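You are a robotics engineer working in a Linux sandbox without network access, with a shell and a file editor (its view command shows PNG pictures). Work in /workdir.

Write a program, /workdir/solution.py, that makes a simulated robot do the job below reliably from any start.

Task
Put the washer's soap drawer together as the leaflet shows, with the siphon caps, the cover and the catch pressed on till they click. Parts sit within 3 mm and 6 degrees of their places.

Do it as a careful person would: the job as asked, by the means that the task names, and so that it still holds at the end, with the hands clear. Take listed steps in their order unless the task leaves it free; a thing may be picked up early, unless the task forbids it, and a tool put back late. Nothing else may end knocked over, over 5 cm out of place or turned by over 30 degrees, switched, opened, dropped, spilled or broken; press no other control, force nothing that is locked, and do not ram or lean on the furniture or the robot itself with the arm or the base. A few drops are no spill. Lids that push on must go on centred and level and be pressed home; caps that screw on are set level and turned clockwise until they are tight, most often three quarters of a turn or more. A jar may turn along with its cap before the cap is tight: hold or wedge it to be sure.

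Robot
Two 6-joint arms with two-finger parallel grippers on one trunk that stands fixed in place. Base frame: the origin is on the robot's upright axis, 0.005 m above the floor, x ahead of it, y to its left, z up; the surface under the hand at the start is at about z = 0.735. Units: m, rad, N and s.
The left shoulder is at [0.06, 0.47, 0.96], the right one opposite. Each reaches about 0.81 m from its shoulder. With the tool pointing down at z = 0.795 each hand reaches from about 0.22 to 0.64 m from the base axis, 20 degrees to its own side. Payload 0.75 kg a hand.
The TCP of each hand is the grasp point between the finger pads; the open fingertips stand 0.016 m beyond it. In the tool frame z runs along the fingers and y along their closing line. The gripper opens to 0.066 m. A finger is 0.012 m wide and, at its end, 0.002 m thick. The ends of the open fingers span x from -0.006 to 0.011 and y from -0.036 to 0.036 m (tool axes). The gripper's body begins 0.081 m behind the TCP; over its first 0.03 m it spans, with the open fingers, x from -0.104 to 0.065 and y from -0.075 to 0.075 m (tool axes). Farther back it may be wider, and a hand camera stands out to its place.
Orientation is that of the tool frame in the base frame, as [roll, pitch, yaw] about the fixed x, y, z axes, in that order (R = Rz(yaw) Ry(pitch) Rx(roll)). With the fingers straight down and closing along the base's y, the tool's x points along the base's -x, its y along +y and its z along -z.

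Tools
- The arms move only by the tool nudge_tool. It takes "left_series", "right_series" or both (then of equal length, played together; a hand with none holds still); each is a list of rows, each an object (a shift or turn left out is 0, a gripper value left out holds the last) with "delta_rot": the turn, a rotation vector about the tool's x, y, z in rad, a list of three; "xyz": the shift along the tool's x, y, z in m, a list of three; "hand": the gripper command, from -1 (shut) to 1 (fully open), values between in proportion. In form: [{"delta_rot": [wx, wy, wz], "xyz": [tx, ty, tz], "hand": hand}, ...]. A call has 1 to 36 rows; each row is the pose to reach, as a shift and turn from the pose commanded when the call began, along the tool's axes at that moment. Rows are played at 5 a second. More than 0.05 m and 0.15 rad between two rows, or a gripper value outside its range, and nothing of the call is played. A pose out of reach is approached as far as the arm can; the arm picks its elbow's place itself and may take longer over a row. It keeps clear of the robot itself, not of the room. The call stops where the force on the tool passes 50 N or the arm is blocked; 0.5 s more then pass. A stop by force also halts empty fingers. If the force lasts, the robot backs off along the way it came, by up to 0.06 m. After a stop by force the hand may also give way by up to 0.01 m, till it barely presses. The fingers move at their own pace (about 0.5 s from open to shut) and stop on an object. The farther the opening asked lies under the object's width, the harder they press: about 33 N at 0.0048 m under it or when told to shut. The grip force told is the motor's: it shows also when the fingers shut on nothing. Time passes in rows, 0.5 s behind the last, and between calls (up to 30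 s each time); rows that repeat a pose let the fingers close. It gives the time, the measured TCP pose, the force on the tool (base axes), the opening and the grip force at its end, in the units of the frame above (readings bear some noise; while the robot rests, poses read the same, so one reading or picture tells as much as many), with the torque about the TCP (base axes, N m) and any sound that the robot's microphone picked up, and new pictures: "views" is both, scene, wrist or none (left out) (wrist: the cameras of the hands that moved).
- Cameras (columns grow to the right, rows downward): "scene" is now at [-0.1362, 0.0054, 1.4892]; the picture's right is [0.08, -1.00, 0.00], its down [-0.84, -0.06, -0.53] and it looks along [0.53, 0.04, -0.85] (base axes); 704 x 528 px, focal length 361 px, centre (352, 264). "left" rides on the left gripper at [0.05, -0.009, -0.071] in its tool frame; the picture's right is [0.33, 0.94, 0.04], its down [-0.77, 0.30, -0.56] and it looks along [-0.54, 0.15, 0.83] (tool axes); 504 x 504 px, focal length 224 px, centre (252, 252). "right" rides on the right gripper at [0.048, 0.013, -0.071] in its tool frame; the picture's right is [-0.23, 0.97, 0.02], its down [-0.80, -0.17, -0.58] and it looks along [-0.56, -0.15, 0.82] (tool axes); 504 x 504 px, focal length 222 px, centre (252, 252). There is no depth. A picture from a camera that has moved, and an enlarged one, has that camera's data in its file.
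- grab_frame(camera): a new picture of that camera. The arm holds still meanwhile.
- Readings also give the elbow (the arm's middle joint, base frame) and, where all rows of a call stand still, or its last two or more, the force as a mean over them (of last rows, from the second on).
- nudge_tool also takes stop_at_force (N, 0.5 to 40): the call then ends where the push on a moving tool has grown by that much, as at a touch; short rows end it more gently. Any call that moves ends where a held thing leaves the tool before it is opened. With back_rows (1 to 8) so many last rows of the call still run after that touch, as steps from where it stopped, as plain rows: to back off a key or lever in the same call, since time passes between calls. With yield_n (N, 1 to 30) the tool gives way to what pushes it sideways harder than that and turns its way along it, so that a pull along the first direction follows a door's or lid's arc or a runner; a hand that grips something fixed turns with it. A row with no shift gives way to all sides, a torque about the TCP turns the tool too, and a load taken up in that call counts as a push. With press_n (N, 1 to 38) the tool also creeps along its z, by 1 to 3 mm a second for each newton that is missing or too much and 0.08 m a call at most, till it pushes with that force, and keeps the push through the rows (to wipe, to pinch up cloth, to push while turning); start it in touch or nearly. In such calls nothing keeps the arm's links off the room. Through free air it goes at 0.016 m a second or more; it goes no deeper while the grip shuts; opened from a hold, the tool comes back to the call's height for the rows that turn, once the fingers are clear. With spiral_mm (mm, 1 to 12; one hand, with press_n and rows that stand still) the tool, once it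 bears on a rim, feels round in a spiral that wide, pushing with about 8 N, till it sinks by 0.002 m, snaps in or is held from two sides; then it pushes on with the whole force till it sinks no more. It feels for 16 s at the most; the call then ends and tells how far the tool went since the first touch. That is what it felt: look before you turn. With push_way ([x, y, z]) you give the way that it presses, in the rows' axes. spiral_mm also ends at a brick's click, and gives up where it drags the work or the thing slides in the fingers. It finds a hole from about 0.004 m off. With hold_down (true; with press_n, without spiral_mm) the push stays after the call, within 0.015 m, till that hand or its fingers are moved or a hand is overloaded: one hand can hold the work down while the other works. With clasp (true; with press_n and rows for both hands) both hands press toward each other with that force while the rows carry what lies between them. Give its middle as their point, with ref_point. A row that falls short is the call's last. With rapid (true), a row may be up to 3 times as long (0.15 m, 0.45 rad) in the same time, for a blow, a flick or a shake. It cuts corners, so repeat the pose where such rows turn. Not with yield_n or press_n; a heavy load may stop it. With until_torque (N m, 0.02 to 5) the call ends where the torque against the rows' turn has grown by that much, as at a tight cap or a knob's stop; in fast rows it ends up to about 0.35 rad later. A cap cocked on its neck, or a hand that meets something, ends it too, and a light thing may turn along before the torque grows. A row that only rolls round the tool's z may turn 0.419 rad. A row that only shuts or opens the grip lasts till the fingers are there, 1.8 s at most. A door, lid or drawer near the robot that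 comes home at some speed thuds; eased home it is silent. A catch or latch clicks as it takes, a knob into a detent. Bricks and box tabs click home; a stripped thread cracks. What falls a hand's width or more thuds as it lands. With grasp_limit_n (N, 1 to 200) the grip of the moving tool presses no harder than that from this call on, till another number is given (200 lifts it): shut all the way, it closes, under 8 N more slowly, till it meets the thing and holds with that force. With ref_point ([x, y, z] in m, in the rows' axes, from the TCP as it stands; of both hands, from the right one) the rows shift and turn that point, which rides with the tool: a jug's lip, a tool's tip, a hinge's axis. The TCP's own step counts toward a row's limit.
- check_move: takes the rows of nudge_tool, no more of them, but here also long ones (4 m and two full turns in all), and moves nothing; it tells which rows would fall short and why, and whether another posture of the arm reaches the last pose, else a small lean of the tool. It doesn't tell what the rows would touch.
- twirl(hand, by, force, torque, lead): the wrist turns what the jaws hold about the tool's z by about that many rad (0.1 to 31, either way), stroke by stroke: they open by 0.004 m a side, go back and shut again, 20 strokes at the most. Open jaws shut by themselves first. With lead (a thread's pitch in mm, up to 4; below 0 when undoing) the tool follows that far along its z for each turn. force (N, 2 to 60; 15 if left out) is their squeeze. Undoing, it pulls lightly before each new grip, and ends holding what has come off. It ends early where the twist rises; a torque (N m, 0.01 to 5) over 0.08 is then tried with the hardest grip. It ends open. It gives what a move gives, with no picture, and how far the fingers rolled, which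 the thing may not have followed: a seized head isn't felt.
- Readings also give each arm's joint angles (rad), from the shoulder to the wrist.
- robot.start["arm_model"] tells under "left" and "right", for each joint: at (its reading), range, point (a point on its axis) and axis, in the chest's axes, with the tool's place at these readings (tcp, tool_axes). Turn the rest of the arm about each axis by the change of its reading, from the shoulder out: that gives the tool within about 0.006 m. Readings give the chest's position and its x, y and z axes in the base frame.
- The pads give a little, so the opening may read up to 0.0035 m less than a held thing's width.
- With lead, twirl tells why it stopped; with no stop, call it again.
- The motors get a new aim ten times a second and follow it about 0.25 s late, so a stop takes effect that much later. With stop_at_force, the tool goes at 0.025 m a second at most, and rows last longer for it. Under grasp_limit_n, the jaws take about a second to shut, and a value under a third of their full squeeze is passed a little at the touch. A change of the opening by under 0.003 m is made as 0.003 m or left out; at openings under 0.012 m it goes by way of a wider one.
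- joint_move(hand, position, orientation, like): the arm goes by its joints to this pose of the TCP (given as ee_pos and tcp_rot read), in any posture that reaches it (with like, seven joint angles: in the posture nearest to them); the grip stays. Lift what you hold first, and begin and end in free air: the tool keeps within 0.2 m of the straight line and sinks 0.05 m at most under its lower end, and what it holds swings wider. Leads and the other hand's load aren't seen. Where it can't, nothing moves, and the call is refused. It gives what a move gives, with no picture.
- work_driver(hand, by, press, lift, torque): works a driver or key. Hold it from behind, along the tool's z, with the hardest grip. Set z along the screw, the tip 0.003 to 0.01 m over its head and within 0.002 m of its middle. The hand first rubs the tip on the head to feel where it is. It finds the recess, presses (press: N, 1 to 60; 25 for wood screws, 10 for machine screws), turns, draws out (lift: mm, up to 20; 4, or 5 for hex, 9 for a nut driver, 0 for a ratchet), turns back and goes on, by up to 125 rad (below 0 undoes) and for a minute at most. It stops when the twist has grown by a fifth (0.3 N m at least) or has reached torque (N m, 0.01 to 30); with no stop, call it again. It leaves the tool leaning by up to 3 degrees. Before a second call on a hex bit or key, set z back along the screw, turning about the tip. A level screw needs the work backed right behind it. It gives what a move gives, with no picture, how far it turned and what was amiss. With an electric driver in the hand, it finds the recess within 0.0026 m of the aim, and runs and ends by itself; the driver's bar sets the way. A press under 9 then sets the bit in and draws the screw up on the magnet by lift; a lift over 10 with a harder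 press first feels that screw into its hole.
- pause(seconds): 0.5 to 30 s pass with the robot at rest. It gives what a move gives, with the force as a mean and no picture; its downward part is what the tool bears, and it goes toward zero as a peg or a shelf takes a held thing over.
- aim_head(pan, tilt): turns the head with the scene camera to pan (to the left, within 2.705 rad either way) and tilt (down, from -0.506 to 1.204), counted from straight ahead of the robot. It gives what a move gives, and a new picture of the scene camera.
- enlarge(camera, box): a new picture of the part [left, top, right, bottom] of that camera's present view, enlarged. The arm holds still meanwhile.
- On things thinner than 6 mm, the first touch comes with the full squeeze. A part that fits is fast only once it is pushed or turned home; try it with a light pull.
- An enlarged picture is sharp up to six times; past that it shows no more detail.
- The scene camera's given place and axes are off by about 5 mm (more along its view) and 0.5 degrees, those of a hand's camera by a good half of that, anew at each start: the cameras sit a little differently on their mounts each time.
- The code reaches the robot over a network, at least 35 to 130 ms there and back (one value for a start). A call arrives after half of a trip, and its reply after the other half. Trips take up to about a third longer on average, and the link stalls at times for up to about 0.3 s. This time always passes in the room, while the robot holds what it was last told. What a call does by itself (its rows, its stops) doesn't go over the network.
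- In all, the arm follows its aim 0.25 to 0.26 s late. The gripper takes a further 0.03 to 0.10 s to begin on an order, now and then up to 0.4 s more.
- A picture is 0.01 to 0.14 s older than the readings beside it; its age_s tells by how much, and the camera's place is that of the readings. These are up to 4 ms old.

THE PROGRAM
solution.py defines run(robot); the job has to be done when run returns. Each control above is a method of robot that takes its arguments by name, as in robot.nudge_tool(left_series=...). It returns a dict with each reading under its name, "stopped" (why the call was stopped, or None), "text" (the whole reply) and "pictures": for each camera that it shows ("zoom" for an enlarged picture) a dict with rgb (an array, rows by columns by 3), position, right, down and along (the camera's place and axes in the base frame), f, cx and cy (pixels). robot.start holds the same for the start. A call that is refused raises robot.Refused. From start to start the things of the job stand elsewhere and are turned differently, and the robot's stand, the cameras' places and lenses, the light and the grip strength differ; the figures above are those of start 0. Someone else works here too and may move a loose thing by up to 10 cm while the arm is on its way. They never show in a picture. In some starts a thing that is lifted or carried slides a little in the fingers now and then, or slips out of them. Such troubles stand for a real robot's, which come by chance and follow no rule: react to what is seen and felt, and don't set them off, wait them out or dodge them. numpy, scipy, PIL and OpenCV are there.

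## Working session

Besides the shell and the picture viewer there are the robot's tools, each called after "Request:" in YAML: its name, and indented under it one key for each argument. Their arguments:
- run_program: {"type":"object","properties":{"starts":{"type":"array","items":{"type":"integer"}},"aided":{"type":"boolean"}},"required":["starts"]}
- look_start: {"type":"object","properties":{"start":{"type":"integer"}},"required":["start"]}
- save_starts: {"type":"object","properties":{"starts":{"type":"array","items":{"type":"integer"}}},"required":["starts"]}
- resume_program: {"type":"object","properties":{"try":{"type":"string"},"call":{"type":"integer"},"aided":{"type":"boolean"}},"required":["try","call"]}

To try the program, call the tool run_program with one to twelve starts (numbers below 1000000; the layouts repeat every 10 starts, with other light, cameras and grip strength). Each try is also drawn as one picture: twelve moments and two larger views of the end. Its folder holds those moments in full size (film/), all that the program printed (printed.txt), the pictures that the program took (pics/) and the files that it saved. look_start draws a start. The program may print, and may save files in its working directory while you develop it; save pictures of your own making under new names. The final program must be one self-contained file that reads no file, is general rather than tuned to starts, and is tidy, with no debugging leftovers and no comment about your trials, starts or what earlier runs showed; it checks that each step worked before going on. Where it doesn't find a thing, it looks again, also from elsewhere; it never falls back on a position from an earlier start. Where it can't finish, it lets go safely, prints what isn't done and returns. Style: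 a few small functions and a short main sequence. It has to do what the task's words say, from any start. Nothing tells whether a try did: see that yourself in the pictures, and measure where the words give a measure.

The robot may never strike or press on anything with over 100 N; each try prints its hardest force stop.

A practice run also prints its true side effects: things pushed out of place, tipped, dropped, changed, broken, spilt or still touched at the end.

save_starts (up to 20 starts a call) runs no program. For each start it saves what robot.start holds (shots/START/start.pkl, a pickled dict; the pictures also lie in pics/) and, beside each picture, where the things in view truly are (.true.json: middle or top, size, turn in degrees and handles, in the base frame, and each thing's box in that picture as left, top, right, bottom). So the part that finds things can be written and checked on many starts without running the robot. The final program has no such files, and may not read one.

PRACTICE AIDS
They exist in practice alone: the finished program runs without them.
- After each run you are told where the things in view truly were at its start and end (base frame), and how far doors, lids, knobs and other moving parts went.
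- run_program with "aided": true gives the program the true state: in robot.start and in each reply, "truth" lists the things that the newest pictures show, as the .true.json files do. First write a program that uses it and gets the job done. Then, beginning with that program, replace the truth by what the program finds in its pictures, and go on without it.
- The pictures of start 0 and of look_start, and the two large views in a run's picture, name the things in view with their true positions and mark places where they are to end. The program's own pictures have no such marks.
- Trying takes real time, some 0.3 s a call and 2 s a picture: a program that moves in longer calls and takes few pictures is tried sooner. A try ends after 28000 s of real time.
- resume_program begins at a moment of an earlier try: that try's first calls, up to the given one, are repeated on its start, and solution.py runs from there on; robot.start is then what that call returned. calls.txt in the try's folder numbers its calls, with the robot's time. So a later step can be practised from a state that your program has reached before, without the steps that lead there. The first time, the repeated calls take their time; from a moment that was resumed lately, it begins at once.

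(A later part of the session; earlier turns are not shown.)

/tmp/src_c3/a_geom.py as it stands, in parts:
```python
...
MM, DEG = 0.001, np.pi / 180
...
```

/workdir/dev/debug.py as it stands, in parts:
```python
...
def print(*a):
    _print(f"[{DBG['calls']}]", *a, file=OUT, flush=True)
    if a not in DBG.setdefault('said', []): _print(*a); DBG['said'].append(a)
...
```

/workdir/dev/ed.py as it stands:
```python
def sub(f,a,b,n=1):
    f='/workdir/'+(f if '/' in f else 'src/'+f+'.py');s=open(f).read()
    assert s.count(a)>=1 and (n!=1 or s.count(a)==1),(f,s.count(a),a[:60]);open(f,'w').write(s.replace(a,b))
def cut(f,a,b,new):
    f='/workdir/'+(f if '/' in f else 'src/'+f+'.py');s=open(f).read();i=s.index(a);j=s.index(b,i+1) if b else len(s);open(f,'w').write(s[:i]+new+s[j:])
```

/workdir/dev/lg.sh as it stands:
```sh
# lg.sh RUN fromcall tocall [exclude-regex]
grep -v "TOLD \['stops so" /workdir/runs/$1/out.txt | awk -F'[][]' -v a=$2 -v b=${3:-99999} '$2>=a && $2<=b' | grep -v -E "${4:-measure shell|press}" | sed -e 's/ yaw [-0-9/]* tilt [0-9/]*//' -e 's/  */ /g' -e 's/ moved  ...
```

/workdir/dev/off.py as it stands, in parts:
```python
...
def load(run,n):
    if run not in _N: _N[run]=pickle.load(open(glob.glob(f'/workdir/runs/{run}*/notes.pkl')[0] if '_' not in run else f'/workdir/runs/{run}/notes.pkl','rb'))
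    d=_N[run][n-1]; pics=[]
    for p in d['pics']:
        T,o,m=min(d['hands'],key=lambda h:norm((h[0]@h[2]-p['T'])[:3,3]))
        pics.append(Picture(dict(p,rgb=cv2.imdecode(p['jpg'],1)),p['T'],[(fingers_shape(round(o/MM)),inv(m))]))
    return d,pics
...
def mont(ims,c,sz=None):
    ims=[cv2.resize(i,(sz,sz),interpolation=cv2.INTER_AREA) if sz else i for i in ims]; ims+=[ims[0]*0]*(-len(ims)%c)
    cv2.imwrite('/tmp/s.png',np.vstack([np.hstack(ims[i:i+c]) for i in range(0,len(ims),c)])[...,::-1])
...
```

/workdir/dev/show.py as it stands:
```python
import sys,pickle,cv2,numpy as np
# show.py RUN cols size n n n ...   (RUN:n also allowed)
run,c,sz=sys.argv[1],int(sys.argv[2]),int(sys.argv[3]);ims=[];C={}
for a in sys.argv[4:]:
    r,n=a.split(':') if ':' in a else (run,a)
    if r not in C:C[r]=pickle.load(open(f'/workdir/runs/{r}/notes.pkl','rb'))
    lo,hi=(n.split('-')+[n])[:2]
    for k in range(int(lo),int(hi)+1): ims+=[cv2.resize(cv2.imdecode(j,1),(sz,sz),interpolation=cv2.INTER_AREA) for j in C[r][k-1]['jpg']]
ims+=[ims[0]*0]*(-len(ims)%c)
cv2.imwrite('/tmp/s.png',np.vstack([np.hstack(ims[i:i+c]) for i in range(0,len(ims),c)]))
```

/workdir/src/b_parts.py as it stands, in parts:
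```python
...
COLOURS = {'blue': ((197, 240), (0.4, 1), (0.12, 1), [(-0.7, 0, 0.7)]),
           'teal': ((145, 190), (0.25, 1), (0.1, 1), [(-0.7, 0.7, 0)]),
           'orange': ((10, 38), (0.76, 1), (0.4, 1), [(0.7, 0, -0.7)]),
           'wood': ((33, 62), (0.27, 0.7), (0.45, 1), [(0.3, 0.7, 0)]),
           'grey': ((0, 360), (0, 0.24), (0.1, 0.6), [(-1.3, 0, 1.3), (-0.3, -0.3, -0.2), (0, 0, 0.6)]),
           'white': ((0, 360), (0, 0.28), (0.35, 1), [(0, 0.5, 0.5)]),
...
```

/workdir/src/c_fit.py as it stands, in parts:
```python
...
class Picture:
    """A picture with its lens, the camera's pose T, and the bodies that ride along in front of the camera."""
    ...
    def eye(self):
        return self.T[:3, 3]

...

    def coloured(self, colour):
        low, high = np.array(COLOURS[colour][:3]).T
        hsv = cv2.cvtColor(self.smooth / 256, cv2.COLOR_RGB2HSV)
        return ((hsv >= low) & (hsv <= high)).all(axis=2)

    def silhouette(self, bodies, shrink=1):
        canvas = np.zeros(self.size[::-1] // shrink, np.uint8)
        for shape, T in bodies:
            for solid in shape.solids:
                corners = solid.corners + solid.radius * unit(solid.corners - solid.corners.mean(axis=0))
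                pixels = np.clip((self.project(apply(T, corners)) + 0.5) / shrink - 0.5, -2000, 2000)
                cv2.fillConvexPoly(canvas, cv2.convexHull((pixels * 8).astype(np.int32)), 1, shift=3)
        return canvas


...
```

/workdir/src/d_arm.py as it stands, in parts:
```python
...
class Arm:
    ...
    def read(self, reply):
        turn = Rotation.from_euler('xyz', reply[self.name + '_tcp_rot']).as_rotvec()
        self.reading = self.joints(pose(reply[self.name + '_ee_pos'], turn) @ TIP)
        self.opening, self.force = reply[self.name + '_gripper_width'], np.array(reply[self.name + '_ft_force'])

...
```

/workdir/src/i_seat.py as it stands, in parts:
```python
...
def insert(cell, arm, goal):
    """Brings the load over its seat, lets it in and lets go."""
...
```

```bash
cd /workdir && python3 dev/show.py 027_start7 2 400 65 66; python3 - <<'E'
import pickle,numpy as np
np.set_printoptions(precision=2,suppress=True,linewidth=200)
N=pickle.load(open('runs/027_start7/notes.pkl','rb'))
n=N[65]
print({k:v[:3,3] for k,v in n['world'].items()}, n['table'], n['scale'])
print(n['hands'][0][0], n['hands'][0][1])
M=pickle.load(open('runs/027_start7/moves.pkl','rb'))
import sys; sys.path.insert(0,'dev')
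for i,m in enumerate(M):
    if m[0]=='right' and 60<i<100: print(i,m[1],m[2],m[5],m[7],m[8])
E
ls runs/027_start7/film runs/027_start7/pics | head -40; cat dev/off.py
```

```text
{'leaflet': array([0.75, 0.07, 0.74]), 'shell': array([ 0.38, -0.05,  0.74]), 'front': array([0.46, 0.36, 0.75]), 'cover': array([0.4 , 0.16, 0.75]), 'comb': array([ 0.59, -0.22,  0.75]), 'gate': array([ 0.55, -0.2 ,  0.75]), 'front cap': array([ 0.5 , -0.35,  0.77]), 'catch': array([0.58, 0.19, 0.75])} 0.7442025133455301 1.0519020988235461
[[ 0.01  1.    0.05  0.51]
 [ 0.5  -0.05  0.87 -0.42]
 [ 0.87  0.02 -0.5   0.78]
 [ 0.    0.    0.    1.  ]] 0.0506
61 True 51 [ 0.17  1.26  0.72  0.92  1.01 -2.37] [0.11 1.2  0.81 0.99 1.04 0.72] [0.1  1.18 0.82 1.   1.03 0.72]
62 True 4 [0.1  1.18 0.82 1.   1.03 0.72] [0.14 1.28 0.71 0.99 1.02 0.75] [0.15 1.29 0.71 0.99 1.02 0.75]
63 True 1 [0.15 1.29 0.71 0.99 1.02 0.75] [0.16 1.32 0.66 0.98 1.03 0.79] [0.16 1.31 0.67 0.98 1.03 0.79]
64 True 3 [0.16 1.31 0.67 0.98 1.03 0.79] [0.17 1.36 0.6  0.97 1.03 0.81] [0.17 1.35 0.61 0.97 1.03 0.81]
65 True 1 [0.17 1.35 0.61 0.97 1.03 0.81] [0.18 1.38 0.58 0.97 1.02 0.82] [0.17 1.38 0.56 0.97 1.03 0.84]
66 True 7 [0.17 1.38 0.56 0.97 1.03 0.84] [0.14 1.29 0.68 0.98 1.04 0.8 ] [0.15 1.3  0.7  0.98 1.03 0.78]
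67 True 20 [0.15 1.3  0.69 0.98 1.03 0.77] [0.2  1.16 0.72 0.63 1.02 0.91] [0.2  1.16 0.72 0.63 1.03 0.91]
68 True 4 [0.2  1.16 0.72 0.63 1.03 0.91] [0.23 1.26 0.62 0.62 1.01 0.95] [0.23 1.25 0.62 0.61 1.02 0.96]
69 True 2 [0.23 1.25 0.62 0.61 1.02 0.96] [0.23 1.29 0.59 0.61 1.02 0.96] [0.24 1.29 0.59 0.61 1.02 0.96]
70 True 3 [0.24 1.29 0.59 0.61 1.02 0.96] [0.24 1.33 0.54 0.61 1.02 0.98] [0.24 1.33 0.53 0.61 1.01 0.97]
71 True 1 [0.24 1.33 0.53 0.61 1.01 0.97] [0.25 1.35 0.52 0.61 1.01 0.97] [0.25 1.35 0.51 0.61 1.02 0.97]
72 True 6 [0.25 1.35 0.5  0.61 1.02 0.98] [0.25 1.31 0.51 0.6  1.05 1.  ] [0.25 1.31 0.52 0.59 1.06 1.  ]
73 True 38 [0.25 1.31 0.52 0.59 1.06 1.  ] [-0.12  0.75  1.56  0.52  1.04  1.06] [-0.13  0.74  1.57  0.55  1.03  1.03]
74 True 4 [-0.13  0.74  1.57  0.55  1.03  1.03] [-0.12  0.78  1.57  0.54  1.01  1.03] [-0.12  0.78  1.57  0.54  1.01  1.03]
75 True 1 [-0.12  0.78  1.57  0.54  1.01  1.03] [-0.12  0.8   1.56  0.54  1.    1.03] [-0.12  0.8   1.56  0.54  0.99  1.03]
76 False 1 [-0.12  0.8   1.56  0.54  0.99  1.03] [-0.12  0.81  1.57  0.55  0.97  1.02] [-0.13  0.81  1.57  0.56  0.99  1.01]
77 True 8 [-0.13  0.81  1.57  0.56  0.99  1.  ] [-0.16  0.75  1.54  0.52  1.07  1.03] [-0.16  0.75  1.54  0.52  1.08  1.04]
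78 True 17 [-0.16  0.75  1.54  0.52  1.08  1.04] [-0.32  0.78  1.57  0.77  1.17  0.84] [-0.32  0.77  1.57  0.78  1.17  0.84]
79 True 4 [-0.32  0.77  1.57  0.78  1.17  0.84] [-0.26  0.84  1.55  0.78  1.12  0.86] [-0.27  0.85  1.55  0.78  1.13  0.85]
80 True 1 [-0.27  0.85  1.55  0.78  1.13  0.86] [-0.25  0.85  1.57  0.8   1.09  0.83] [-0.25  0.85  1.57  0.8   1.09  0.83]
81 True 3 [-0.25  0.85  1.57  0.8   1.09  0.83] [-0.23  0.87  1.57  0.82  1.06  0.82] [-0.23  0.87  1.57  0.82  1.06  0.82]
82 True 1 [-0.23  0.87  1.57  0.82  1.06  0.82] [-0.23  0.88  1.57  0.83  1.05  0.82] [-0.22  0.88  1.57  0.83  1.05  0.82]
83 True 6 [-0.22  0.88  1.57  0.83  1.05  0.82] [-0.22  0.82  1.58  0.81  1.09  0.86] [-0.22  0.82  1.58  0.8   1.09  0.87]
84 True 44 [-0.22  0.82  1.58  0.8   1.09  0.87] [ 0.8   0.72  1.47  1.1   0.71 -1.66] [ 0.81  0.74  1.47  1.09  0.71 -1.66]
85 True 1 [ 0.81  0.74  1.47  1.09  0.71 -1.66] [ 0.81  0.76  1.45  1.1   0.71 -1.67] [ 0.81  0.76  1.46  1.1   0.71 -1.67]
86 True 1 [ 0.81  0.76  1.46  1.1   0.71 -1.67] [ 0.81  0.77  1.45  1.11  0.7  -1.68] [ 0.81  0.77  1.45  1.11  0.7  -1.68]
87 True 1 [ 0.81  0.77  1.45  1.11  0.7  -1.68] [ 0.81  0.78  1.45  1.12  0.7  -1.7 ] [ 0.81  0.79  1.45  1.12  0.7  -1.69]
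88 False 1 [ 0.81  0.79  1.45  1.12  0.7  -1.69] [ 0.81  0.79  1.45  1.13  0.69 -1.71] [ 0.81  0.79  1.45  1.13  0.69 -1.72]
89 False 1 [ 0.81  0.79  1.45  1.13  0.69 -1.72] [ 0.81  0.8   1.45  1.14  0.69 -1.72] [ 0.81  0.79  1.45  1.15  0.69 -1.73]
90 False 1 [ 0.81  0.79  1.45  1.15  0.69 -1.73] [ 0.81  0.8   1.46  1.14  0.68 -1.72] [ 0.81  0.79  1.45  1.15  0.68 -1.72]
91 False 1 [ 0.81  0.79  1.45  1.15  0.68 -1.72] [ 0.82  0.8   1.46  1.15  0.68 -1.72] [ 0.81  0.79  1.45  1.15  0.68 -1.73]
92 False 1 [ 0.81  0.79  1.45  1.15  0.68 -1.73] [ 0.82  0.8   1.46  1.15  0.68 -1.73] [ 0.82  0.79  1.46  1.15  0.68 -1.72]
93 False 1 [ 0.82  0.79  1.46  1.15  0.68 -1.72] [ 0.82  0.8   1.46  1.15  0.68 -1.73] [ 0.81  0.8   1.46  1.16  0.68 -1.74]
94 False 1 [ 0.81  0.8   1.46  1.16  0.68 -1.74] [ 0.81  0.81  1.46  1.16  0.68 -1.74] [ 0.81  0.81  1.46  1.17  0.67 -1.75]
95 False 1 [ 0.81  0.81  1.46  1.17  0.67 -1.75] [ 0.81  0.82  1.46  1.17  0.67 -1.75] [ 0.81  0.82  1.46  1.18  0.67 -1.76]
96 False 1 [ 0.81  0.82  1.46  1.18  0.67 -1.76] [ 0.81  0.83  1.46  1.18  0.67 -1.77] [ 0.81  0.83  1.46  1.18  0.67 -1.77]
97 False 1 [ 0.81  0.83  1.46  1.18  0.67 -1.77] [ 0.81  0.84  1.46  1.19  0.67 -1.78] [ 0.81  0.83  1.45  1.19  0.67 -1.78]
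98 False 1 [ 0.81  0.83  1.45  1.19  0.67 -1.78] [ 0.81  0.84  1.46  1.19  0.67 -1.79] [ 0.81  0.84  1.46  1.2   0.66 -1.8 ]
99 True 7 [ 0.81  0.84  1.46  1.2   0.66 -1.79] [ 0.77  0.75  1.53  1.17  0.7  -1.79] [ 0.77  0.75  1.52  1.16  0.7  -1.78]
runs/027_start7/film:
00_0s.png
01_47s.png
02_72s.png
03_113s.png
04_149s.png
05_221s.png
06_284s.png
07_395s.png
08_491s.png
09_675s.png
10_794s.png
11_924s.png

runs/027_start7/pics:
000_left.json
000_left.png
000_right.json
000_right.png
000_scene.json
000_scene.png
004_right.json
004_right.png
005_zoom.json
005_zoom.png
008_zoom.json
008_zoom.png
009_zoom.json
009_zoom.png
011_zoom.json
011_zoom.png
014_zoom.json
014_zoom.png
017_zoom.json
017_zoom.png
020_zoom.json
020_zoom.png
022_zoom.json
022_zoom.png
026_zoom.json
# offline helpers: exec(open('dev/off.py').read())
import glob,pickle,sys
exec(''.join(open(f).read() for f in sorted(glob.glob('/workdir/src/*.py'))))
np.set_printoptions(precision=2, suppress=True, linewidth=200)
def note(*a): pass
_N={}
def load(run,n):
    if run not in _N: _N[run]=pickle.load(open(glob.glob(f'/workdir/runs/{run}*/notes.pkl')[0] if '_' not in run else f'/workdir/runs/{run}/notes.pkl','rb'))
    d=_N[run][n-1]; pics=[]
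    for p in d['pics']:
        T,o,m=min(d['hands'],key=lambda h:norm((h[0]@h[2]-p['T'])[:3,3]))
        pics.append(Picture(dict(p,rgb=cv2.imdecode(p['jpg'],1)),p['T'],[(fingers_shape(round(o/MM)),inv(m))]))
    return d,pics
def parts(s): return {p.name:p for p in [shell_part(s),board_part(s),leaflet_part(),*loose_parts(s)]}
def draw(fit,txt='',z=1):
    ims=[]
    for m in fit.matches:
        im=cv2.resize(m.pic.rgb,None,fx=z,fy=z,interpolation=cv2.INTER_CUBIC); J,off,w=m.pull(fit.T,np.zeros(3),1)
        for u,o,ww in zip(m.pic.project(apply(fit.T,m.points)),off,w):
            cv2.circle(im,tuple((((u+.5)*z-.5)*16).astype(int).tolist()),14,(0,220,0) if ww>.25 and abs(o)<1.2 else (255,0,0),-1,cv2.LINE_AA,4)
        cv2.putText(im,f'{txt} {fit.score:.2f}',(4,20),0,.7,(255,0,255),2); ims.append(im)
    return ims
def mont(ims,c,sz=None):
    ims=[cv2.resize(i,(sz,sz),interpolation=cv2.INTER_AREA) if sz else i for i in ims]; ims+=[ims[0]*0]*(-len(ims)%c)
    cv2.imwrite('/tmp/s.png',np.vstack([np.hstack(ims[i:i+c]) for i in range(0,len(ims),c)])[...,::-1])
class FakeRobot:
    def __init__(s,n): s.start=pickle.load(open(f'/workdir/shots/{n}/start.pkl','rb'))
def world(run,n,fitted=()):
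    d,pics=load(run,n); cell=Cell(FakeRobot(0)); cell.size_parts(d['scale']); cell.table=d['table']
    for p in cell.things: p.T=d['world'].get(p.name)
    cell.shell.fitted=[p for p in cell.loose if p.name in d.get('fitted',fitted)]
    for a,(T,o,m) in zip(cell.arms,d['hands']): a.reading=a.joints(T); a.opening=o; a.mount=m; a.relax()
    return cell,{p.name:p for p in cell.things},d,pics
```

View /tmp/s.png

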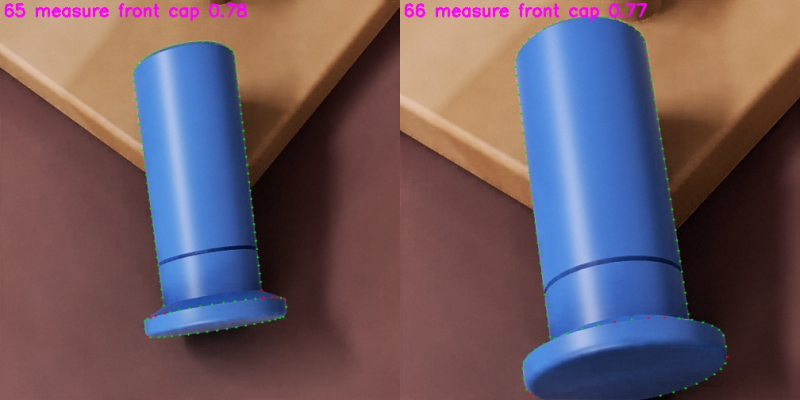

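```bash
cd /workdir && grep -n "board" runs/027_start7/out.txt | cut -c1-150 | head -20; grep -h "identify board" runs/02[0-7]*/out.txt | cut -c1-120 | head -30
```

```text
30:[127] #29 identify board 0.23/364 err[ 165 1014   -4] yaw 177/-136 tilt 1/0 0.762
[49] #21 identify board 0.75/363 err[4 3 0] yaw -67/-68 tilt 0/0 0.715
[49] #20 identify board 0.75/366 err[4 3 0] yaw -67/-68 tilt 0/0 0.716
[47] #19 identify board 0.52/250 err[ -1 -42   1] yaw -90/-90 tilt 1/0 0.688
[48] #20 identify board 0.26/92 err[168 -41   1] yaw -180/-90 tilt 1/0 0.35
[58] #22 identify board 0.78/384 err[-5 -6  0] yaw -85/-84 tilt 1/0 0.704
[107] #40 identify board 0.36/147 err[  5 -71  -7] yaw 88/-93 tilt 2/0 0.568
[126] #49 identify board 0.86/373 err[ 5  0 -7] yaw -92/-93 tilt 1/0 0.77
[127] #29 identify board 0.23/364 err[ 165 1014   -4] yaw 177/-136 tilt 1/0 0.762
```

```bash
cd /workdir && W=120 sh dev/lg.sh 027_start7 48 135 | head -30; ls runs/027_start7/pics | grep -v json | grep -v zoom | head -30 | tr '\n' ' '
```

```text
[52] #19 identify front 0.84/156 err[-5 8 -1] 0.956
[53] #20 identify cover 0.71/203 err[-1 10 -8] 0.923
[54] #21 identify comb 0.47/644 err[5 6 -3] 0.744
[57] #22 identify gate 0.61/276 err[4 6 -3] 0.816
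[60] #23 identify rear cap 0.55/110 err[7 2 -7] 0.919
[61] #24 identify rear cap 0.76/110 err[5 7 -4] 0.966
[62] #25 identify front cap 0.54/110 err[6 3 -5] 0.914
[63] #26 identify front cap 0.43/114 err[-2 -3 -7] 0.648
[65] #27 identify catch 0.88/207 err[-3 8 0] 0.816
[73] #28 identify comb 0.76/403 err[10 10 -9] 0.548
[127] #29 identify board 0.23/364 err[165 1014 -4] 0.762
000_left.png 000_right.png 000_scene.png 004_right.png 056_right.png 062_left.png 066_right.png 089_right.png 098_left.png 103_left.png 112_right.png 117_right.png 122_right.png 127_right.png 133_right.png 138_right.png 144_left.png 149_left.png 154_left.png 159_left.png 165_left.png 169_left.png 
```

```bash
cd /workdir && python3 - <<'E'
import cv2,numpy as np
ims=[cv2.imread(f'runs/027_start7/pics/{n}_right.png') for n in ('066','089','112','117')]
cv2.imwrite('/tmp/s.png',np.vstack([np.hstack(ims[:2]),np.hstack(ims[2:])]))
h=cv2.cvtColor(ims[1].astype(np.float32)/256,cv2.COLOR_BGR2HSV)
E
```

```text
(no output)
```

View /tmp/s.png

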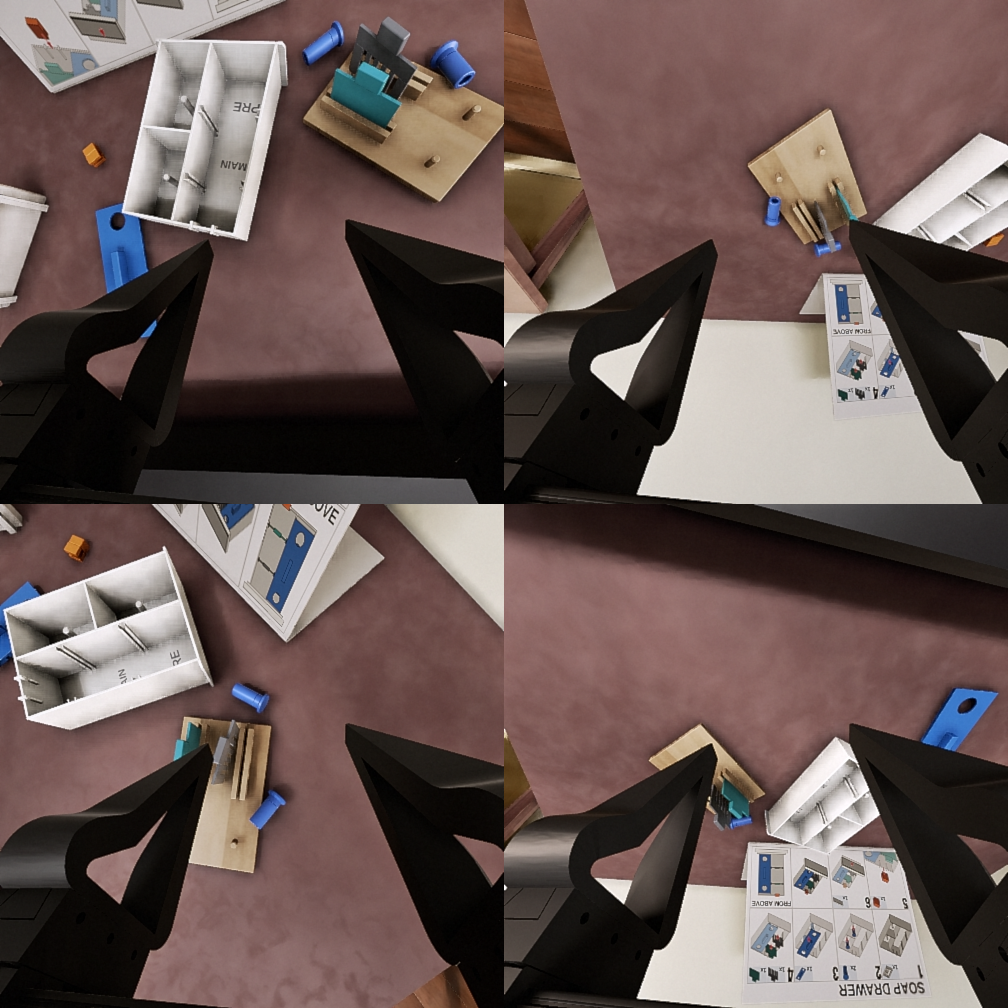

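```bash
cd /workdir && ls shots | tr '\n' ' '; ls shots/7 shots/7/pics; python3 - <<'E'
import cv2,numpy as np,json
im=cv2.imread('runs/027_start7/pics/089_right.png')
h=cv2.cvtColor(im.astype(np.float32)/256,cv2.COLOR_BGR2HSV)
print(np.median(h[130:170,290:330].reshape(-1,3),0), np.median(h[50:100,200:330].reshape(-1,3),0), np.median(h[160:170,450:470].reshape(-1,3),0))
print(open('shots/7/pics/000_right.true.json').read()[:900])
E
```

```text
0 1 10 11 12 13 14 15 16 17 18 19 2 3 4 5 6 7 8 9 shots/7:
pics
start.pkl

shots/7/pics:
000_left.json
000_left.png
000_left.true.json
000_right.json
000_right.png
000_right.true.json
000_scene.json
000_scene.png
000_scene.true.json
[35.09432     0.26424867  0.76171875] [4.7368383  0.29457358 0.50390625] [11.999964    0.03485855  0.8984375 ]
{"time_s": 0.0, "things": [{"name": "soap drawer shell", "centre": [0.549, -0.011, 0.781], "size": [0.173, 0.233, 0.065], "yaw": 69.0, "tilt": 0, "foot_top_z": [0.748, 0.813], "box": [340, 167, 504, 309]}, {"name": "liquid gate", "centre": [0.544, -0.208, 0.796], "size": [0.077, 0.008, 0.075], "yaw": 44.0, "tilt": 0, "foot_top_z": [0.759, 0.834], "box": [285, 246, 321, 286]}, {"name": "powder comb", "centre": [0.58, -0.234, 0.796], "size": [0.077, 0.008, 0.075], "yaw": 33.0, "tilt": 0, "foot_top_z": [0.759, 0.834], "box": [275, 257, 304, 303]}, {"name": "drawer front", "centre": [0.464, 0.357, 0.791], "size": [0.209, 0.027, 0.086], "yaw": 150.0, "tilt": 0, "foot_top_z": [0.748, 0.834]}, {"name": "siphon cap", "centre": [0.573, -0.32, 0.766], "size": [0.027, 0.027, 0.048], "yaw": -34.0, "tilt": 103, "foot_top_z": [0.745, 0.787], "box": [236, 261, 256, 284]}, {"name": "siphon cap", "centre
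```

```bash
cd /workdir && cat > dev/colstat.py <<'E'
exec(open('dev/off.py').read())
import json
for s in range(20):
    st=pickle.load(open(f'shots/{s}/start.pkl','rb'))
    out=[]
    for cam in ('scene','left','right'):
        rgb=np.asarray(st['pictures'][cam]['rgb']); th={t['name']:t for t in json.load(open(f'shots/{s}/pics/000_{cam}.true.json'))['things']}
        hsv=cv2.cvtColor(cv2.GaussianBlur(rgb.astype(np.float32),(0,0),.7)/256,cv2.COLOR_RGB2HSV)
        t=th.get('slotted board')
        if not t or 'box' not in t: continue
        l,tp,r,b=t['box']; px=hsv[tp:b,l:r].reshape(-1,3)
        w=px[(px[:,0]>22)&(px[:,0]<70)&(px[:,2]>.45)&(px[:,1]>.12)]
        H=(hsv[...,0]+180)%360-180
        tb=hsv[(abs(H)<25)&(hsv[...,1]>.15)&(hsv[...,2]>.25)].copy(); tb[:,0]=(tb[:,0]+180)%360-180
        wh=hsv[(hsv[...,2]>.75)&(hsv[...,1]<.15)]
        if len(w)>500: out.append(f"{cam[0]} W{np.percentile(w[:,0],[20,80]).round()}{np.percentile(w[:,1],[10,90])} T{np.percentile(tb[:,0],90):.0f} wh{np.median(wh[:,1]):.2f}")
    print(s,' | '.join(out))
E
python3 dev/colstat.py
```

```text
0 s W[38. 45.][0.38 0.55] T18 wh0.12 | l W[46. 49.][0.36 0.47] T21 wh0.13 | r W[44. 51.][0.34 0.52] T19 wh0.07
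1 l W[34. 38.][0.37 0.53] T25 wh0.06 | r W[33. 38.][0.4  0.67] T24 wh0.07
2 s W[39. 46.][0.29 0.41] T24 wh0.07 | r W[34. 40.][0.35 0.48] T23 wh0.13
3 s W[38. 44.][0.37 0.61] T24 wh0.13 | l W[32. 39.][0.25 0.43] T24 wh0.06 | r W[25. 38.][0.39 0.59] T25 wh0.14
4 s W[41. 46.][0.36 0.51] T24 wh0.08 | l W[39. 46.][0.4  0.56] T22 wh0.11 | r W[37. 41.][0.35 0.49] T18 wh0.05
5 s W[34. 49.][0.2  0.44] T21 wh0.06 | r W[36. 46.][0.22 0.49] T20 wh0.09
6 s W[33. 39.][0.46 0.63] T23 wh0.13 | l W[34. 38.][0.5  0.63] T25 wh0.13 | r W[33. 37.][0.49 0.63] T24 wh0.11
7 s W[26. 30.][0.38 0.53] T23 wh0.13 | l W[36. 45.][0.26 0.48] T9 wh0.08 | r W[31. 35.][0.25 0.43] T19 wh0.06
8 s W[32. 36.][0.22 0.42] T16 wh0.04 | l W[44. 50.][0.29 0.44] T18 wh0.10 | r W[36. 39.][0.29 0.47] T16 wh0.06
9 s W[33. 39.][0.46 0.62] T23 wh0.12 | r W[33. 39.][0.4  0.55] T25 wh0.07
10 s W[37. 42.][0.37 0.54] T16 wh0.04 | l W[41. 46.][0.31 0.51] T15 wh0.03 | r W[45. 56.][0.28 0.5 ] T22 wh0.05
11 s W[33. 37.][0.4  0.54] T21 wh0.14 | l W[31. 36.][0.21 0.56] T21 wh0.14 | r W[32. 37.][0.34 0.47] T18 wh0.12
12 s W[39. 47.][0.37 0.56] T24 wh0.11 | l W[41. 47.][0.35 0.5 ] T23 wh0.06 | r W[35. 41.][0.41 0.6 ] T24 wh0.14
13 s W[33. 45.][0.4  0.58] T19 wh0.14 | l W[36. 40.][0.24 0.61] T24 wh0.12 | r W[30. 46.][0.4  0.58] T23 wh0.14
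14 s W[39. 44.][0.23 0.35] T19 wh0.05 | l W[30. 35.][0.25 0.38] T25 wh0.05 | r W[34. 37.][0.36 0.54] T23 wh0.14
15 s W[32. 37.][0.27 0.47] T24 wh0.06 | r W[29. 32.][0.3  0.49] T13 wh0.11
16 s W[31. 40.][0.38 0.56] T24 wh0.08 | r W[31. 45.][0.36 0.58] T23 wh0.10
17 s W[39. 56.][0.34 0.6 ] T25 wh0.09 | r W[38. 53.][0.34 0.54] T25 wh0.11
18 s W[35. 46.][0.35 0.67] T16 wh0.07 | l W[29. 35.][0.4  0.67] T25 wh0.11 | r W[38. 51.][0.33 0.67] T24 wh0.05
19 s W[45. 56.][0.24 0.43] T17 wh0.07 | r W[46. 55.][0.27 0.49] T15 wh0.06
```

```bash
cd /workdir && cat > dev/colstat.py <<'E'
exec(open('dev/off.py').read())
import json
R=[]
def H(c): 
    h=cv2.cvtColor(np.float32(c).reshape(1,1,3)/256,cv2.COLOR_RGB2HSV)[0,0]; h[0]=(h[0]+90)%360-90; return h
for s in range(20):
    st=pickle.load(open(f'shots/{s}/start.pkl','rb'))
    for cam in ('scene','left','right'):
        rgb=cv2.GaussianBlur(np.asarray(st['pictures'][cam]['rgb']).astype(np.float32),(0,0),.7); th={t['name']:t for t in json.load(open(f'shots/{s}/pics/000_{cam}.true.json'))['things']}
        hsv=cv2.cvtColor(rgb/256,cv2.COLOR_RGB2HSV)
        def crop(n,g=0):
            t=th.get(n)
            if not t or 'box' not in t: return None
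            l,tp,r,b=t['box']; return rgb[max(tp-g,0):b+g,max(l-g,0):r+g].reshape(-1,3),hsv[max(tp-g,0):b+g,max(l-g,0):r+g].reshape(-1,3)
        sh,bd=crop('soap drawer shell'),crop('slotted board')
        if not sh or not bd or len(sh[0])<2000: continue
        white=np.median(sh[0][sh[0].min(1)>np.percentile(sh[0].min(1),70)],0)
        px=bd[1]; w=(px[:,0]>22)&(px[:,0]<70)&(px[:,2]>.45)&(px[:,1]>.12)
        if w.sum()<500: continue
        wood=np.median(bd[0][w],0)
        c,px=crop('soap drawer shell',30); hh=(px[:,0]+180)%360-180; tb=np.median(c[(abs(hh)<40)&(px[:,1]>.1)&(px[:,2]<.8*white.max()/256)&(px[:,2]>.15)],0)
        g=white.mean()/white
        R.append(np.r_[H(white),H(wood),H(tb),H(wood*g),H(tb*g),wood.max()/white.max(),tb.max()/white.max()])
R=np.array(R); print(len(R))
for p in (0,5,50,95,100): print(p,np.percentile(R,p,axis=0))
E
python3 dev/colstat.py
```

```text
50
0 [-11.95   0.02   0.66  27.07   0.28   0.55   6.23   0.28   0.26  30.1    0.15   0.53  -0.45   0.27   0.26   0.71   0.36]
5 [-6.7   0.03  0.7  32.21  0.31  0.63  8.82  0.3   0.33 31.    0.28  0.57  5.93  0.31  0.32  0.74  0.4 ]
50 [48.42  0.1   0.84 38.96  0.44  0.76 24.97  0.5   0.41 40.03  0.39  0.74 25.36  0.45  0.39  0.9   0.5 ]
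95 [139.92   0.18   0.96  50.16   0.55   0.88  37.05   0.68   0.53  45.36   0.47   0.89  34.61   0.62   0.54   1.13   0.64]
100 [253.57   0.2    0.99  51.2    0.58   0.97  38.52   0.76   0.61  46.38   0.51   0.95  39.32   0.72   0.59   1.26   0.68]
```

```bash
cd /workdir && cat dev/ed.py && python3 - <<'E'
exec(open('dev/ed.py').read())
sub('b_parts',"'wood': ((33, 62), (0.27, 0.7), (0.45, 1),","'wood': ((24, 62), (0.18, 0.7), (0.4, 1),")
sub('c_fit',"""        hsv = cv2.cvtColor(self.smooth / 256, cv2.COLOR_RGB2HSV)
        return""","""        hsv = cv2.cvtColor(self.smooth / 256, cv2.COLOR_RGB2HSV)
        table = hsv[((hsv[..., 0] + 30) % 360 < 85) & (hsv[..., 1:] > 0.2).all(axis=2)]
        if colour == 'wood' and len(table):
            low[2] = 1.25 * np.percentile(table[:, 2], 40)  # the table may have the same hue, but it is darker
        return""")
E
cat > /tmp/t.py <<'E'
exec(open('dev/off.py').read())
import json
ims=[]
for s in range(20):
    st=pickle.load(open(f'shots/{s}/start.pkl','rb'))
    best=None
    for cam in ('left','right'):
        th={t['name']:t for t in json.load(open(f'shots/{s}/pics/000_{cam}.true.json'))['things']}
        t=th.get('slotted board')
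        if not t or 'box' not in t: continue
        l,tp,r,b=t['box']
        if best is None or (r-l)*(b-tp)>best[0]: best=((r-l)*(b-tp),cam)
    if best:
        pic=Picture(st['pictures'][best[1]],np.eye(4)); im=pic.rgb.copy(); im[pic.coloured('wood')]=(0,255,0); im[pic.coloured('grey')]=(255,0,255); ims.append(im[:400,52:452])
mont(ims,5,200)
E
python3 /tmp/t.py
```

```text
def sub(f,a,b,n=1):
    f='/workdir/'+(f if '/' in f else 'src/'+f+'.py');s=open(f).read()
    assert s.count(a)>=1 and (n!=1 or s.count(a)==1),(f,s.count(a),a[:60]);open(f,'w').write(s.replace(a,b))
def cut(f,a,b,new):
    f='/workdir/'+(f if '/' in f else 'src/'+f+'.py');s=open(f).read();i=s.index(a);j=s.index(b,i+1) if b else len(s);open(f,'w').write(s[:i]+new+s[j:])
```

View /tmp/s.png

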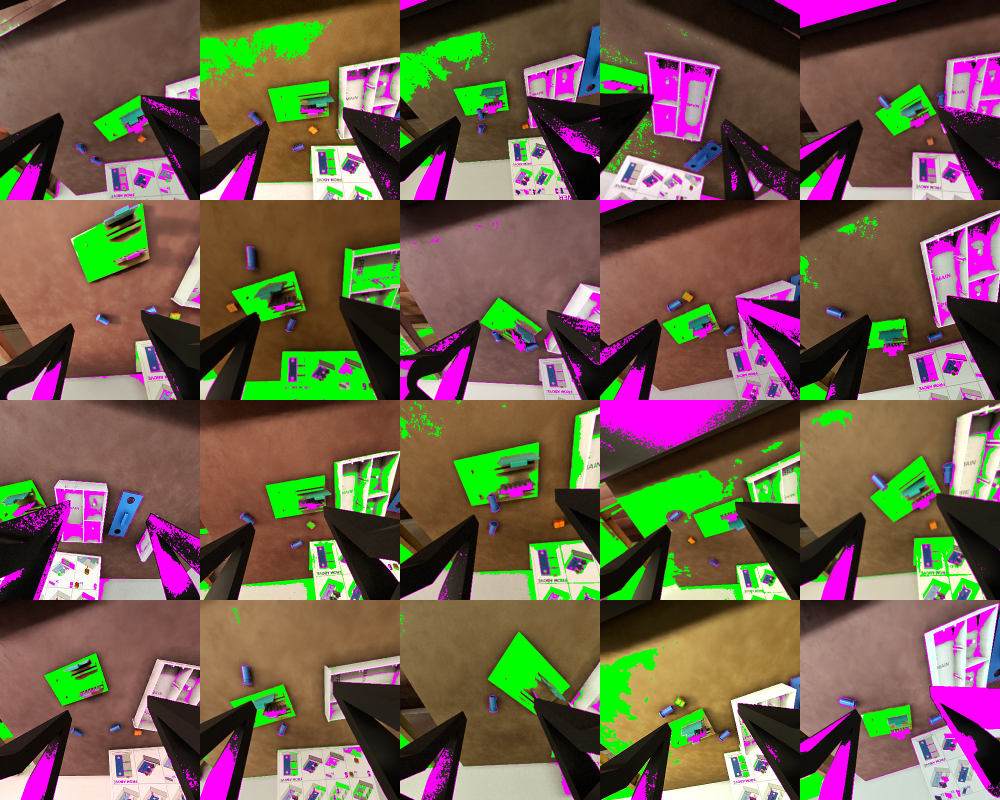

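```bash
cd /workdir && python3 - <<'E'
exec(open('dev/ed.py').read())
cut('c_fit',"    def coloured(","    def silhouette(",'''    def coloured(self, colour):
        """Which pixels have a colour. Those that are near the table's are told from it by comparison."""
        low, high = np.array(COLOURS[colour][:3]).T
        hsv = cv2.cvtColor(self.smooth / 256, cv2.COLOR_RGB2HSV)
        shown = ((hsv >= low) & (hsv <= high)).all(axis=2)
        warmth, value = hsv[..., 1] * np.cos((hsv[..., 0] - 20) * DEG), hsv[..., 2]
        table = (warmth > 0.14) & (value > 0.2)
        if table.any() and colour == 'wood':
            shown &= value > 1.25 * np.median(value[table])
        elif table.any() and colour in ('grey', 'white'):
            shown &= warmth < max(0.15, 0.6 * np.percentile(warmth[table], 85))
        return shown

''')
E
python3 /tmp/t.py; W=170 sh dev/lg.sh 027_start2 440 620 | grep -v "measure front" | head -70
```

```text
[441] at grasp catch [-0.21 0.84 0.34]
[442] closed catch 13 23.2
[444] #124 measure catch 0.54/89 err[6 -1 -2]
[448] #126 measure catch 0.66/87 err[3 -1 -1]
[448] sight catch [-2. 0.2 48.5 0.8 0.1 0.7] [1.2 0.6 2.5] TRUE [-1.6 -3.3 45.2]
[451] #128 measure catch 0.67/89 err[3 -1 -1]
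[451] sight catch [-0.4 -1.2 32. -0.3 0.2 -0.2] [1.2 0.4 3.] TRUE [0.3 -4.4 29.2]
[452] steer [0. 0. 25.48] [-0.2 -0.6 25.5 -0.2 0.4 -0.3] [0.9 -0.4 2.3]
[453] steer [0. 0. 20.48] [-1. 0.4 20.1 -0.3 0.2 -0.3] [1.2 1.8 1.8]
[454] steer [0. 0. 15.11] [0.2 0.4 14.9 -0.4 0.3 -0.3] [-1.4 -2.8 2.6]
[455] steer [0. 0. 9.91] [-0.7 0.2 9.4 -0.2 0.5 -0.4] [-1.7 -1.5 3.]
[456] #129 measure catch 0.64/80 err[3 0 -2]
[459] STEP catch
[463] #131 measure catch 0.85/143 err[5 0 -2]
[463] sight catch [-0.1 0.2 2. -0.1 -0.2 -0.7] [1.6 0.3 2.3] TRUE [-0.6 -3.4 0.2]
[468] TOLD ['heard: snap'] None
[473] #133 measure catch 0.84/143 err[5 -1 -1]
[473] sight catch [0.1 0.1 1. -0.1 -0.1 -0.8] [0.6 -0.3 -3.5] TRUE [0.4 -3.4 -1.8]
[473] STEP front
[473] station 1.67 1.67
[473] fetch front left 7.32 2 -16.4 2.84 [-0.63 -0. -0.39]
[483] at grasp front [0.04 -0.25 -0.18]
[484] closed front 18.9 34.1
[491] down [1.61 -0.82 0.54]
[494] STEP front
[494] station 1.67 1.67
[494] plan front left 3.6 10 [(10, 1, 0.8, 30, [0.54, 0.34]), (10, 1, 2.8, 29, [0.48, -0.04])]
[503] at grasp front [-0.5 -0.12 1.24]
[504] closed front 18.9 28.7
[510] sight front [-0.7 -5.8 97.6 0. 0.3 0.6] [13.7 -13.5 -1.5] TRUE [2.1 -5. 90.]
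[513] sight front [-0.2 -0.1 79.7 0.1 -1. -0.5] [14. -13. -1.3] TRUE [2.4 1. 73.]
[514] steer [0. 0. 73.55] [0.1 -0.5 69.8 -0.1 -0.9 -0.2] [3.1 -3. -1.4]
[515] steer [0. 0. 68.55] [-0.5 0.6 71.2 -0.1 -0.8 -0.5] [8.8 -8.4 -1.9]
[516] steer [0. 0. 66.22] [-0.7 -0.2 69.9 -0.3 -0.8 -0.6] [-3.4 3.4 -1.2]
[518] sight front [-2.8 -0.3 69.5 -0. 0.1 -0.9] [-3.4 3.4 -1.2] TRUE [1.4 1.1 63.]
[519] steer [0.62 0.79 64.46] [-1.8 -0.9 69.2 -0.1 0.4 -0.6] [11.6 -11. -0.8]
[521] sight front [-1.7 -1.1 69.4 -0. 0.5 -0.7] [11.6 -11. -0.8] TRUE [3.4 0.9 63.]
[522] steer [1.24 1.58 64.44] [-1.7 -0.3 69.7 -0.1 0.7 -0.9] [11.7 -11.9 -0.1]
[524] sight front [-2. -0.2 70.5 -0.3 0.4 -1.] [11.7 -11.9 -0.1] TRUE [3.5 1.9 64.]
[525] steer [1.86 2.37 65.45] [-0.4 1.5 70.9 -0.2 0.3 -1.3] [12.5 -12.1 0.8]
[527] sight front [-1.2 1.3 70.9 -0.3 -0.3 -1.4] [12.5 -12.1 0.8] TRUE [4.6 3.9 64.]
[528] steer [3.97 0.09 65.88] [0.8 0.8 71.1 0. -0.3 -1.1] [10.3 -12. -0.7]
[530] sight front [-0.2 1.1 71.3 0.1 -0.6 -1.2] [10.3 -12. -0.7] TRUE [6.5 2.8 64.]
[531] steer [6.07 -2.19 66.27] [4.7 -1.7 70.4 0.2 -0.6 -1.1] [11.9 -12.5 -1.]
[533] sight front [4.2 -1.6 70.6 0.2 -1.2 -1.2] [11.9 -12.5 -1.] TRUE [11.4 0.5 63.]
[534] steer [3.97 0.09 65.64] [4. -1.2 70.6 0.2 -1.2 -1.] [4.6 -4. -1.9]
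[536] sight front [3.5 -1.4 71. 0.3 -1.2 -0.9] [4.6 -4. -1.9] TRUE [11.4 0.5 63.]
[537] steer [1.86 2.37 65.96] [3.8 -1.3 71.1 0.3 -1.4 -0.7] [7.3 -6.7 -1.9]
[539] sight front [3.1 -1.2 71.2 0.4 -1.4 -0.8] [7.3 -6.7 -1.9] TRUE [11.4 0.5 63.]
[540] steer [-0.25 4.65 66.16] [-0.1 2.3 71.4 0. -1.5 -1.] [11.3 -11.3 -2.5]
[542] sight front [-0.3 2.2 71.5 -0.1 -1.7 -1.1] [11.3 -11.3 -2.5] TRUE [8.6 4.7 63.]
[543] steer [1.86 2.37 66.46] [1.9 0.1 71.4 -0. -1.6 -1.1] [7.6 -9.4 -2.]
[545] sight front [2.1 0.1 71.9 -0.2 -1.8 -1.] [7.6 -9.4 -2.] TRUE [10.5 2.6 64.]
[546] steer [1.24 1.58 66.85] [3.4 -0.7 72.9 -0.3 -2.2 -1.1] [-9.8 8.3 -1.2]
[548] sight front [2.9 -0.6 73. -0.2 -2.1 -1.1] [-9.8 8.3 -1.2] TRUE [11.5 1.5 64.]
[549] steer [-0.87 3.86 67.95] [0.4 3. 73.6 0. -2.1 -1.1] [2.1 -2.5 -2.8]
[551] sight front [0.4 2.9 73.5 -0.1 -2.2 -1.2] [2.1 -2.5 -2.8] TRUE [8.6 4.7 65.]
[552] steer [-1.49 3.07 68.49] [-0.2 2.3 74. -0.2 -2.3 -1.4] [-10.1 9.8 -2.5]
[554] sight front [-0.1 2. 74.5 -0.1 -2.3 -1.5] [-10.1 9.8 -2.5] TRUE [8.6 4.7 66.]
[556] steer [0. 0. 95.55] [1.5 1.4 95.6 0.5 -2.7 -1.3] [0.3 -0.4 -5.]
[558] sight front [0.9 1.8 95.9 0.4 -2.6 -1.2] [0.3 -0.4 -5.] TRUE [9.6 3.6 87.]
[561] sight front [-1.2 -2.9 81.6 -0.3 0.4 -0.4] [11.2 -10.7 -3.7] TRUE [9.4 -0.4 72.]
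[562] steer [0. 0. 73.55] [-0.3 0.6 75.6 -0.4 0.5 0.] [11.8 -10. -2.3]
[563] steer [0. 0. 68.55] [-3.7 1. 73.8 -0.6 1.3 0.] [4.3 -3.4 3.6]
[564] steer [0. 0. 68.81] [-2.7 1.9 72.7 -0.7 1.4 -0.3] [9.4 -10.5 1.5]
[566] sight front [0.7 1.5 71.9 -0.7 -1.9 -0.4] [9.4 -10.5 1.5] TRUE [10.6 4.6 64.]
[567] steer [-0.64 -0.76 66.94] [-1.2 -0.1 71.8 -0.6 -1.8 -0.2] [-7.7 8. 4.3]
[569] sight front [-0.4 -0.2 72.1 -0.6 -2.5 -0.4] [-7.7 8. 4.3] TRUE [9.5 2.6 64.]
[570] steer [1.5 -3.02 67.09] [-0.6 -0.5 72. -0.4 -2.5 -0.6] [-9.9 8.5 1.9]
[572] sight front [-0.4 -0.6 72. -0.4 -2.4 -0.5] [-9.9 8.5 1.9] TRUE [8.5 2.7 64.]
```

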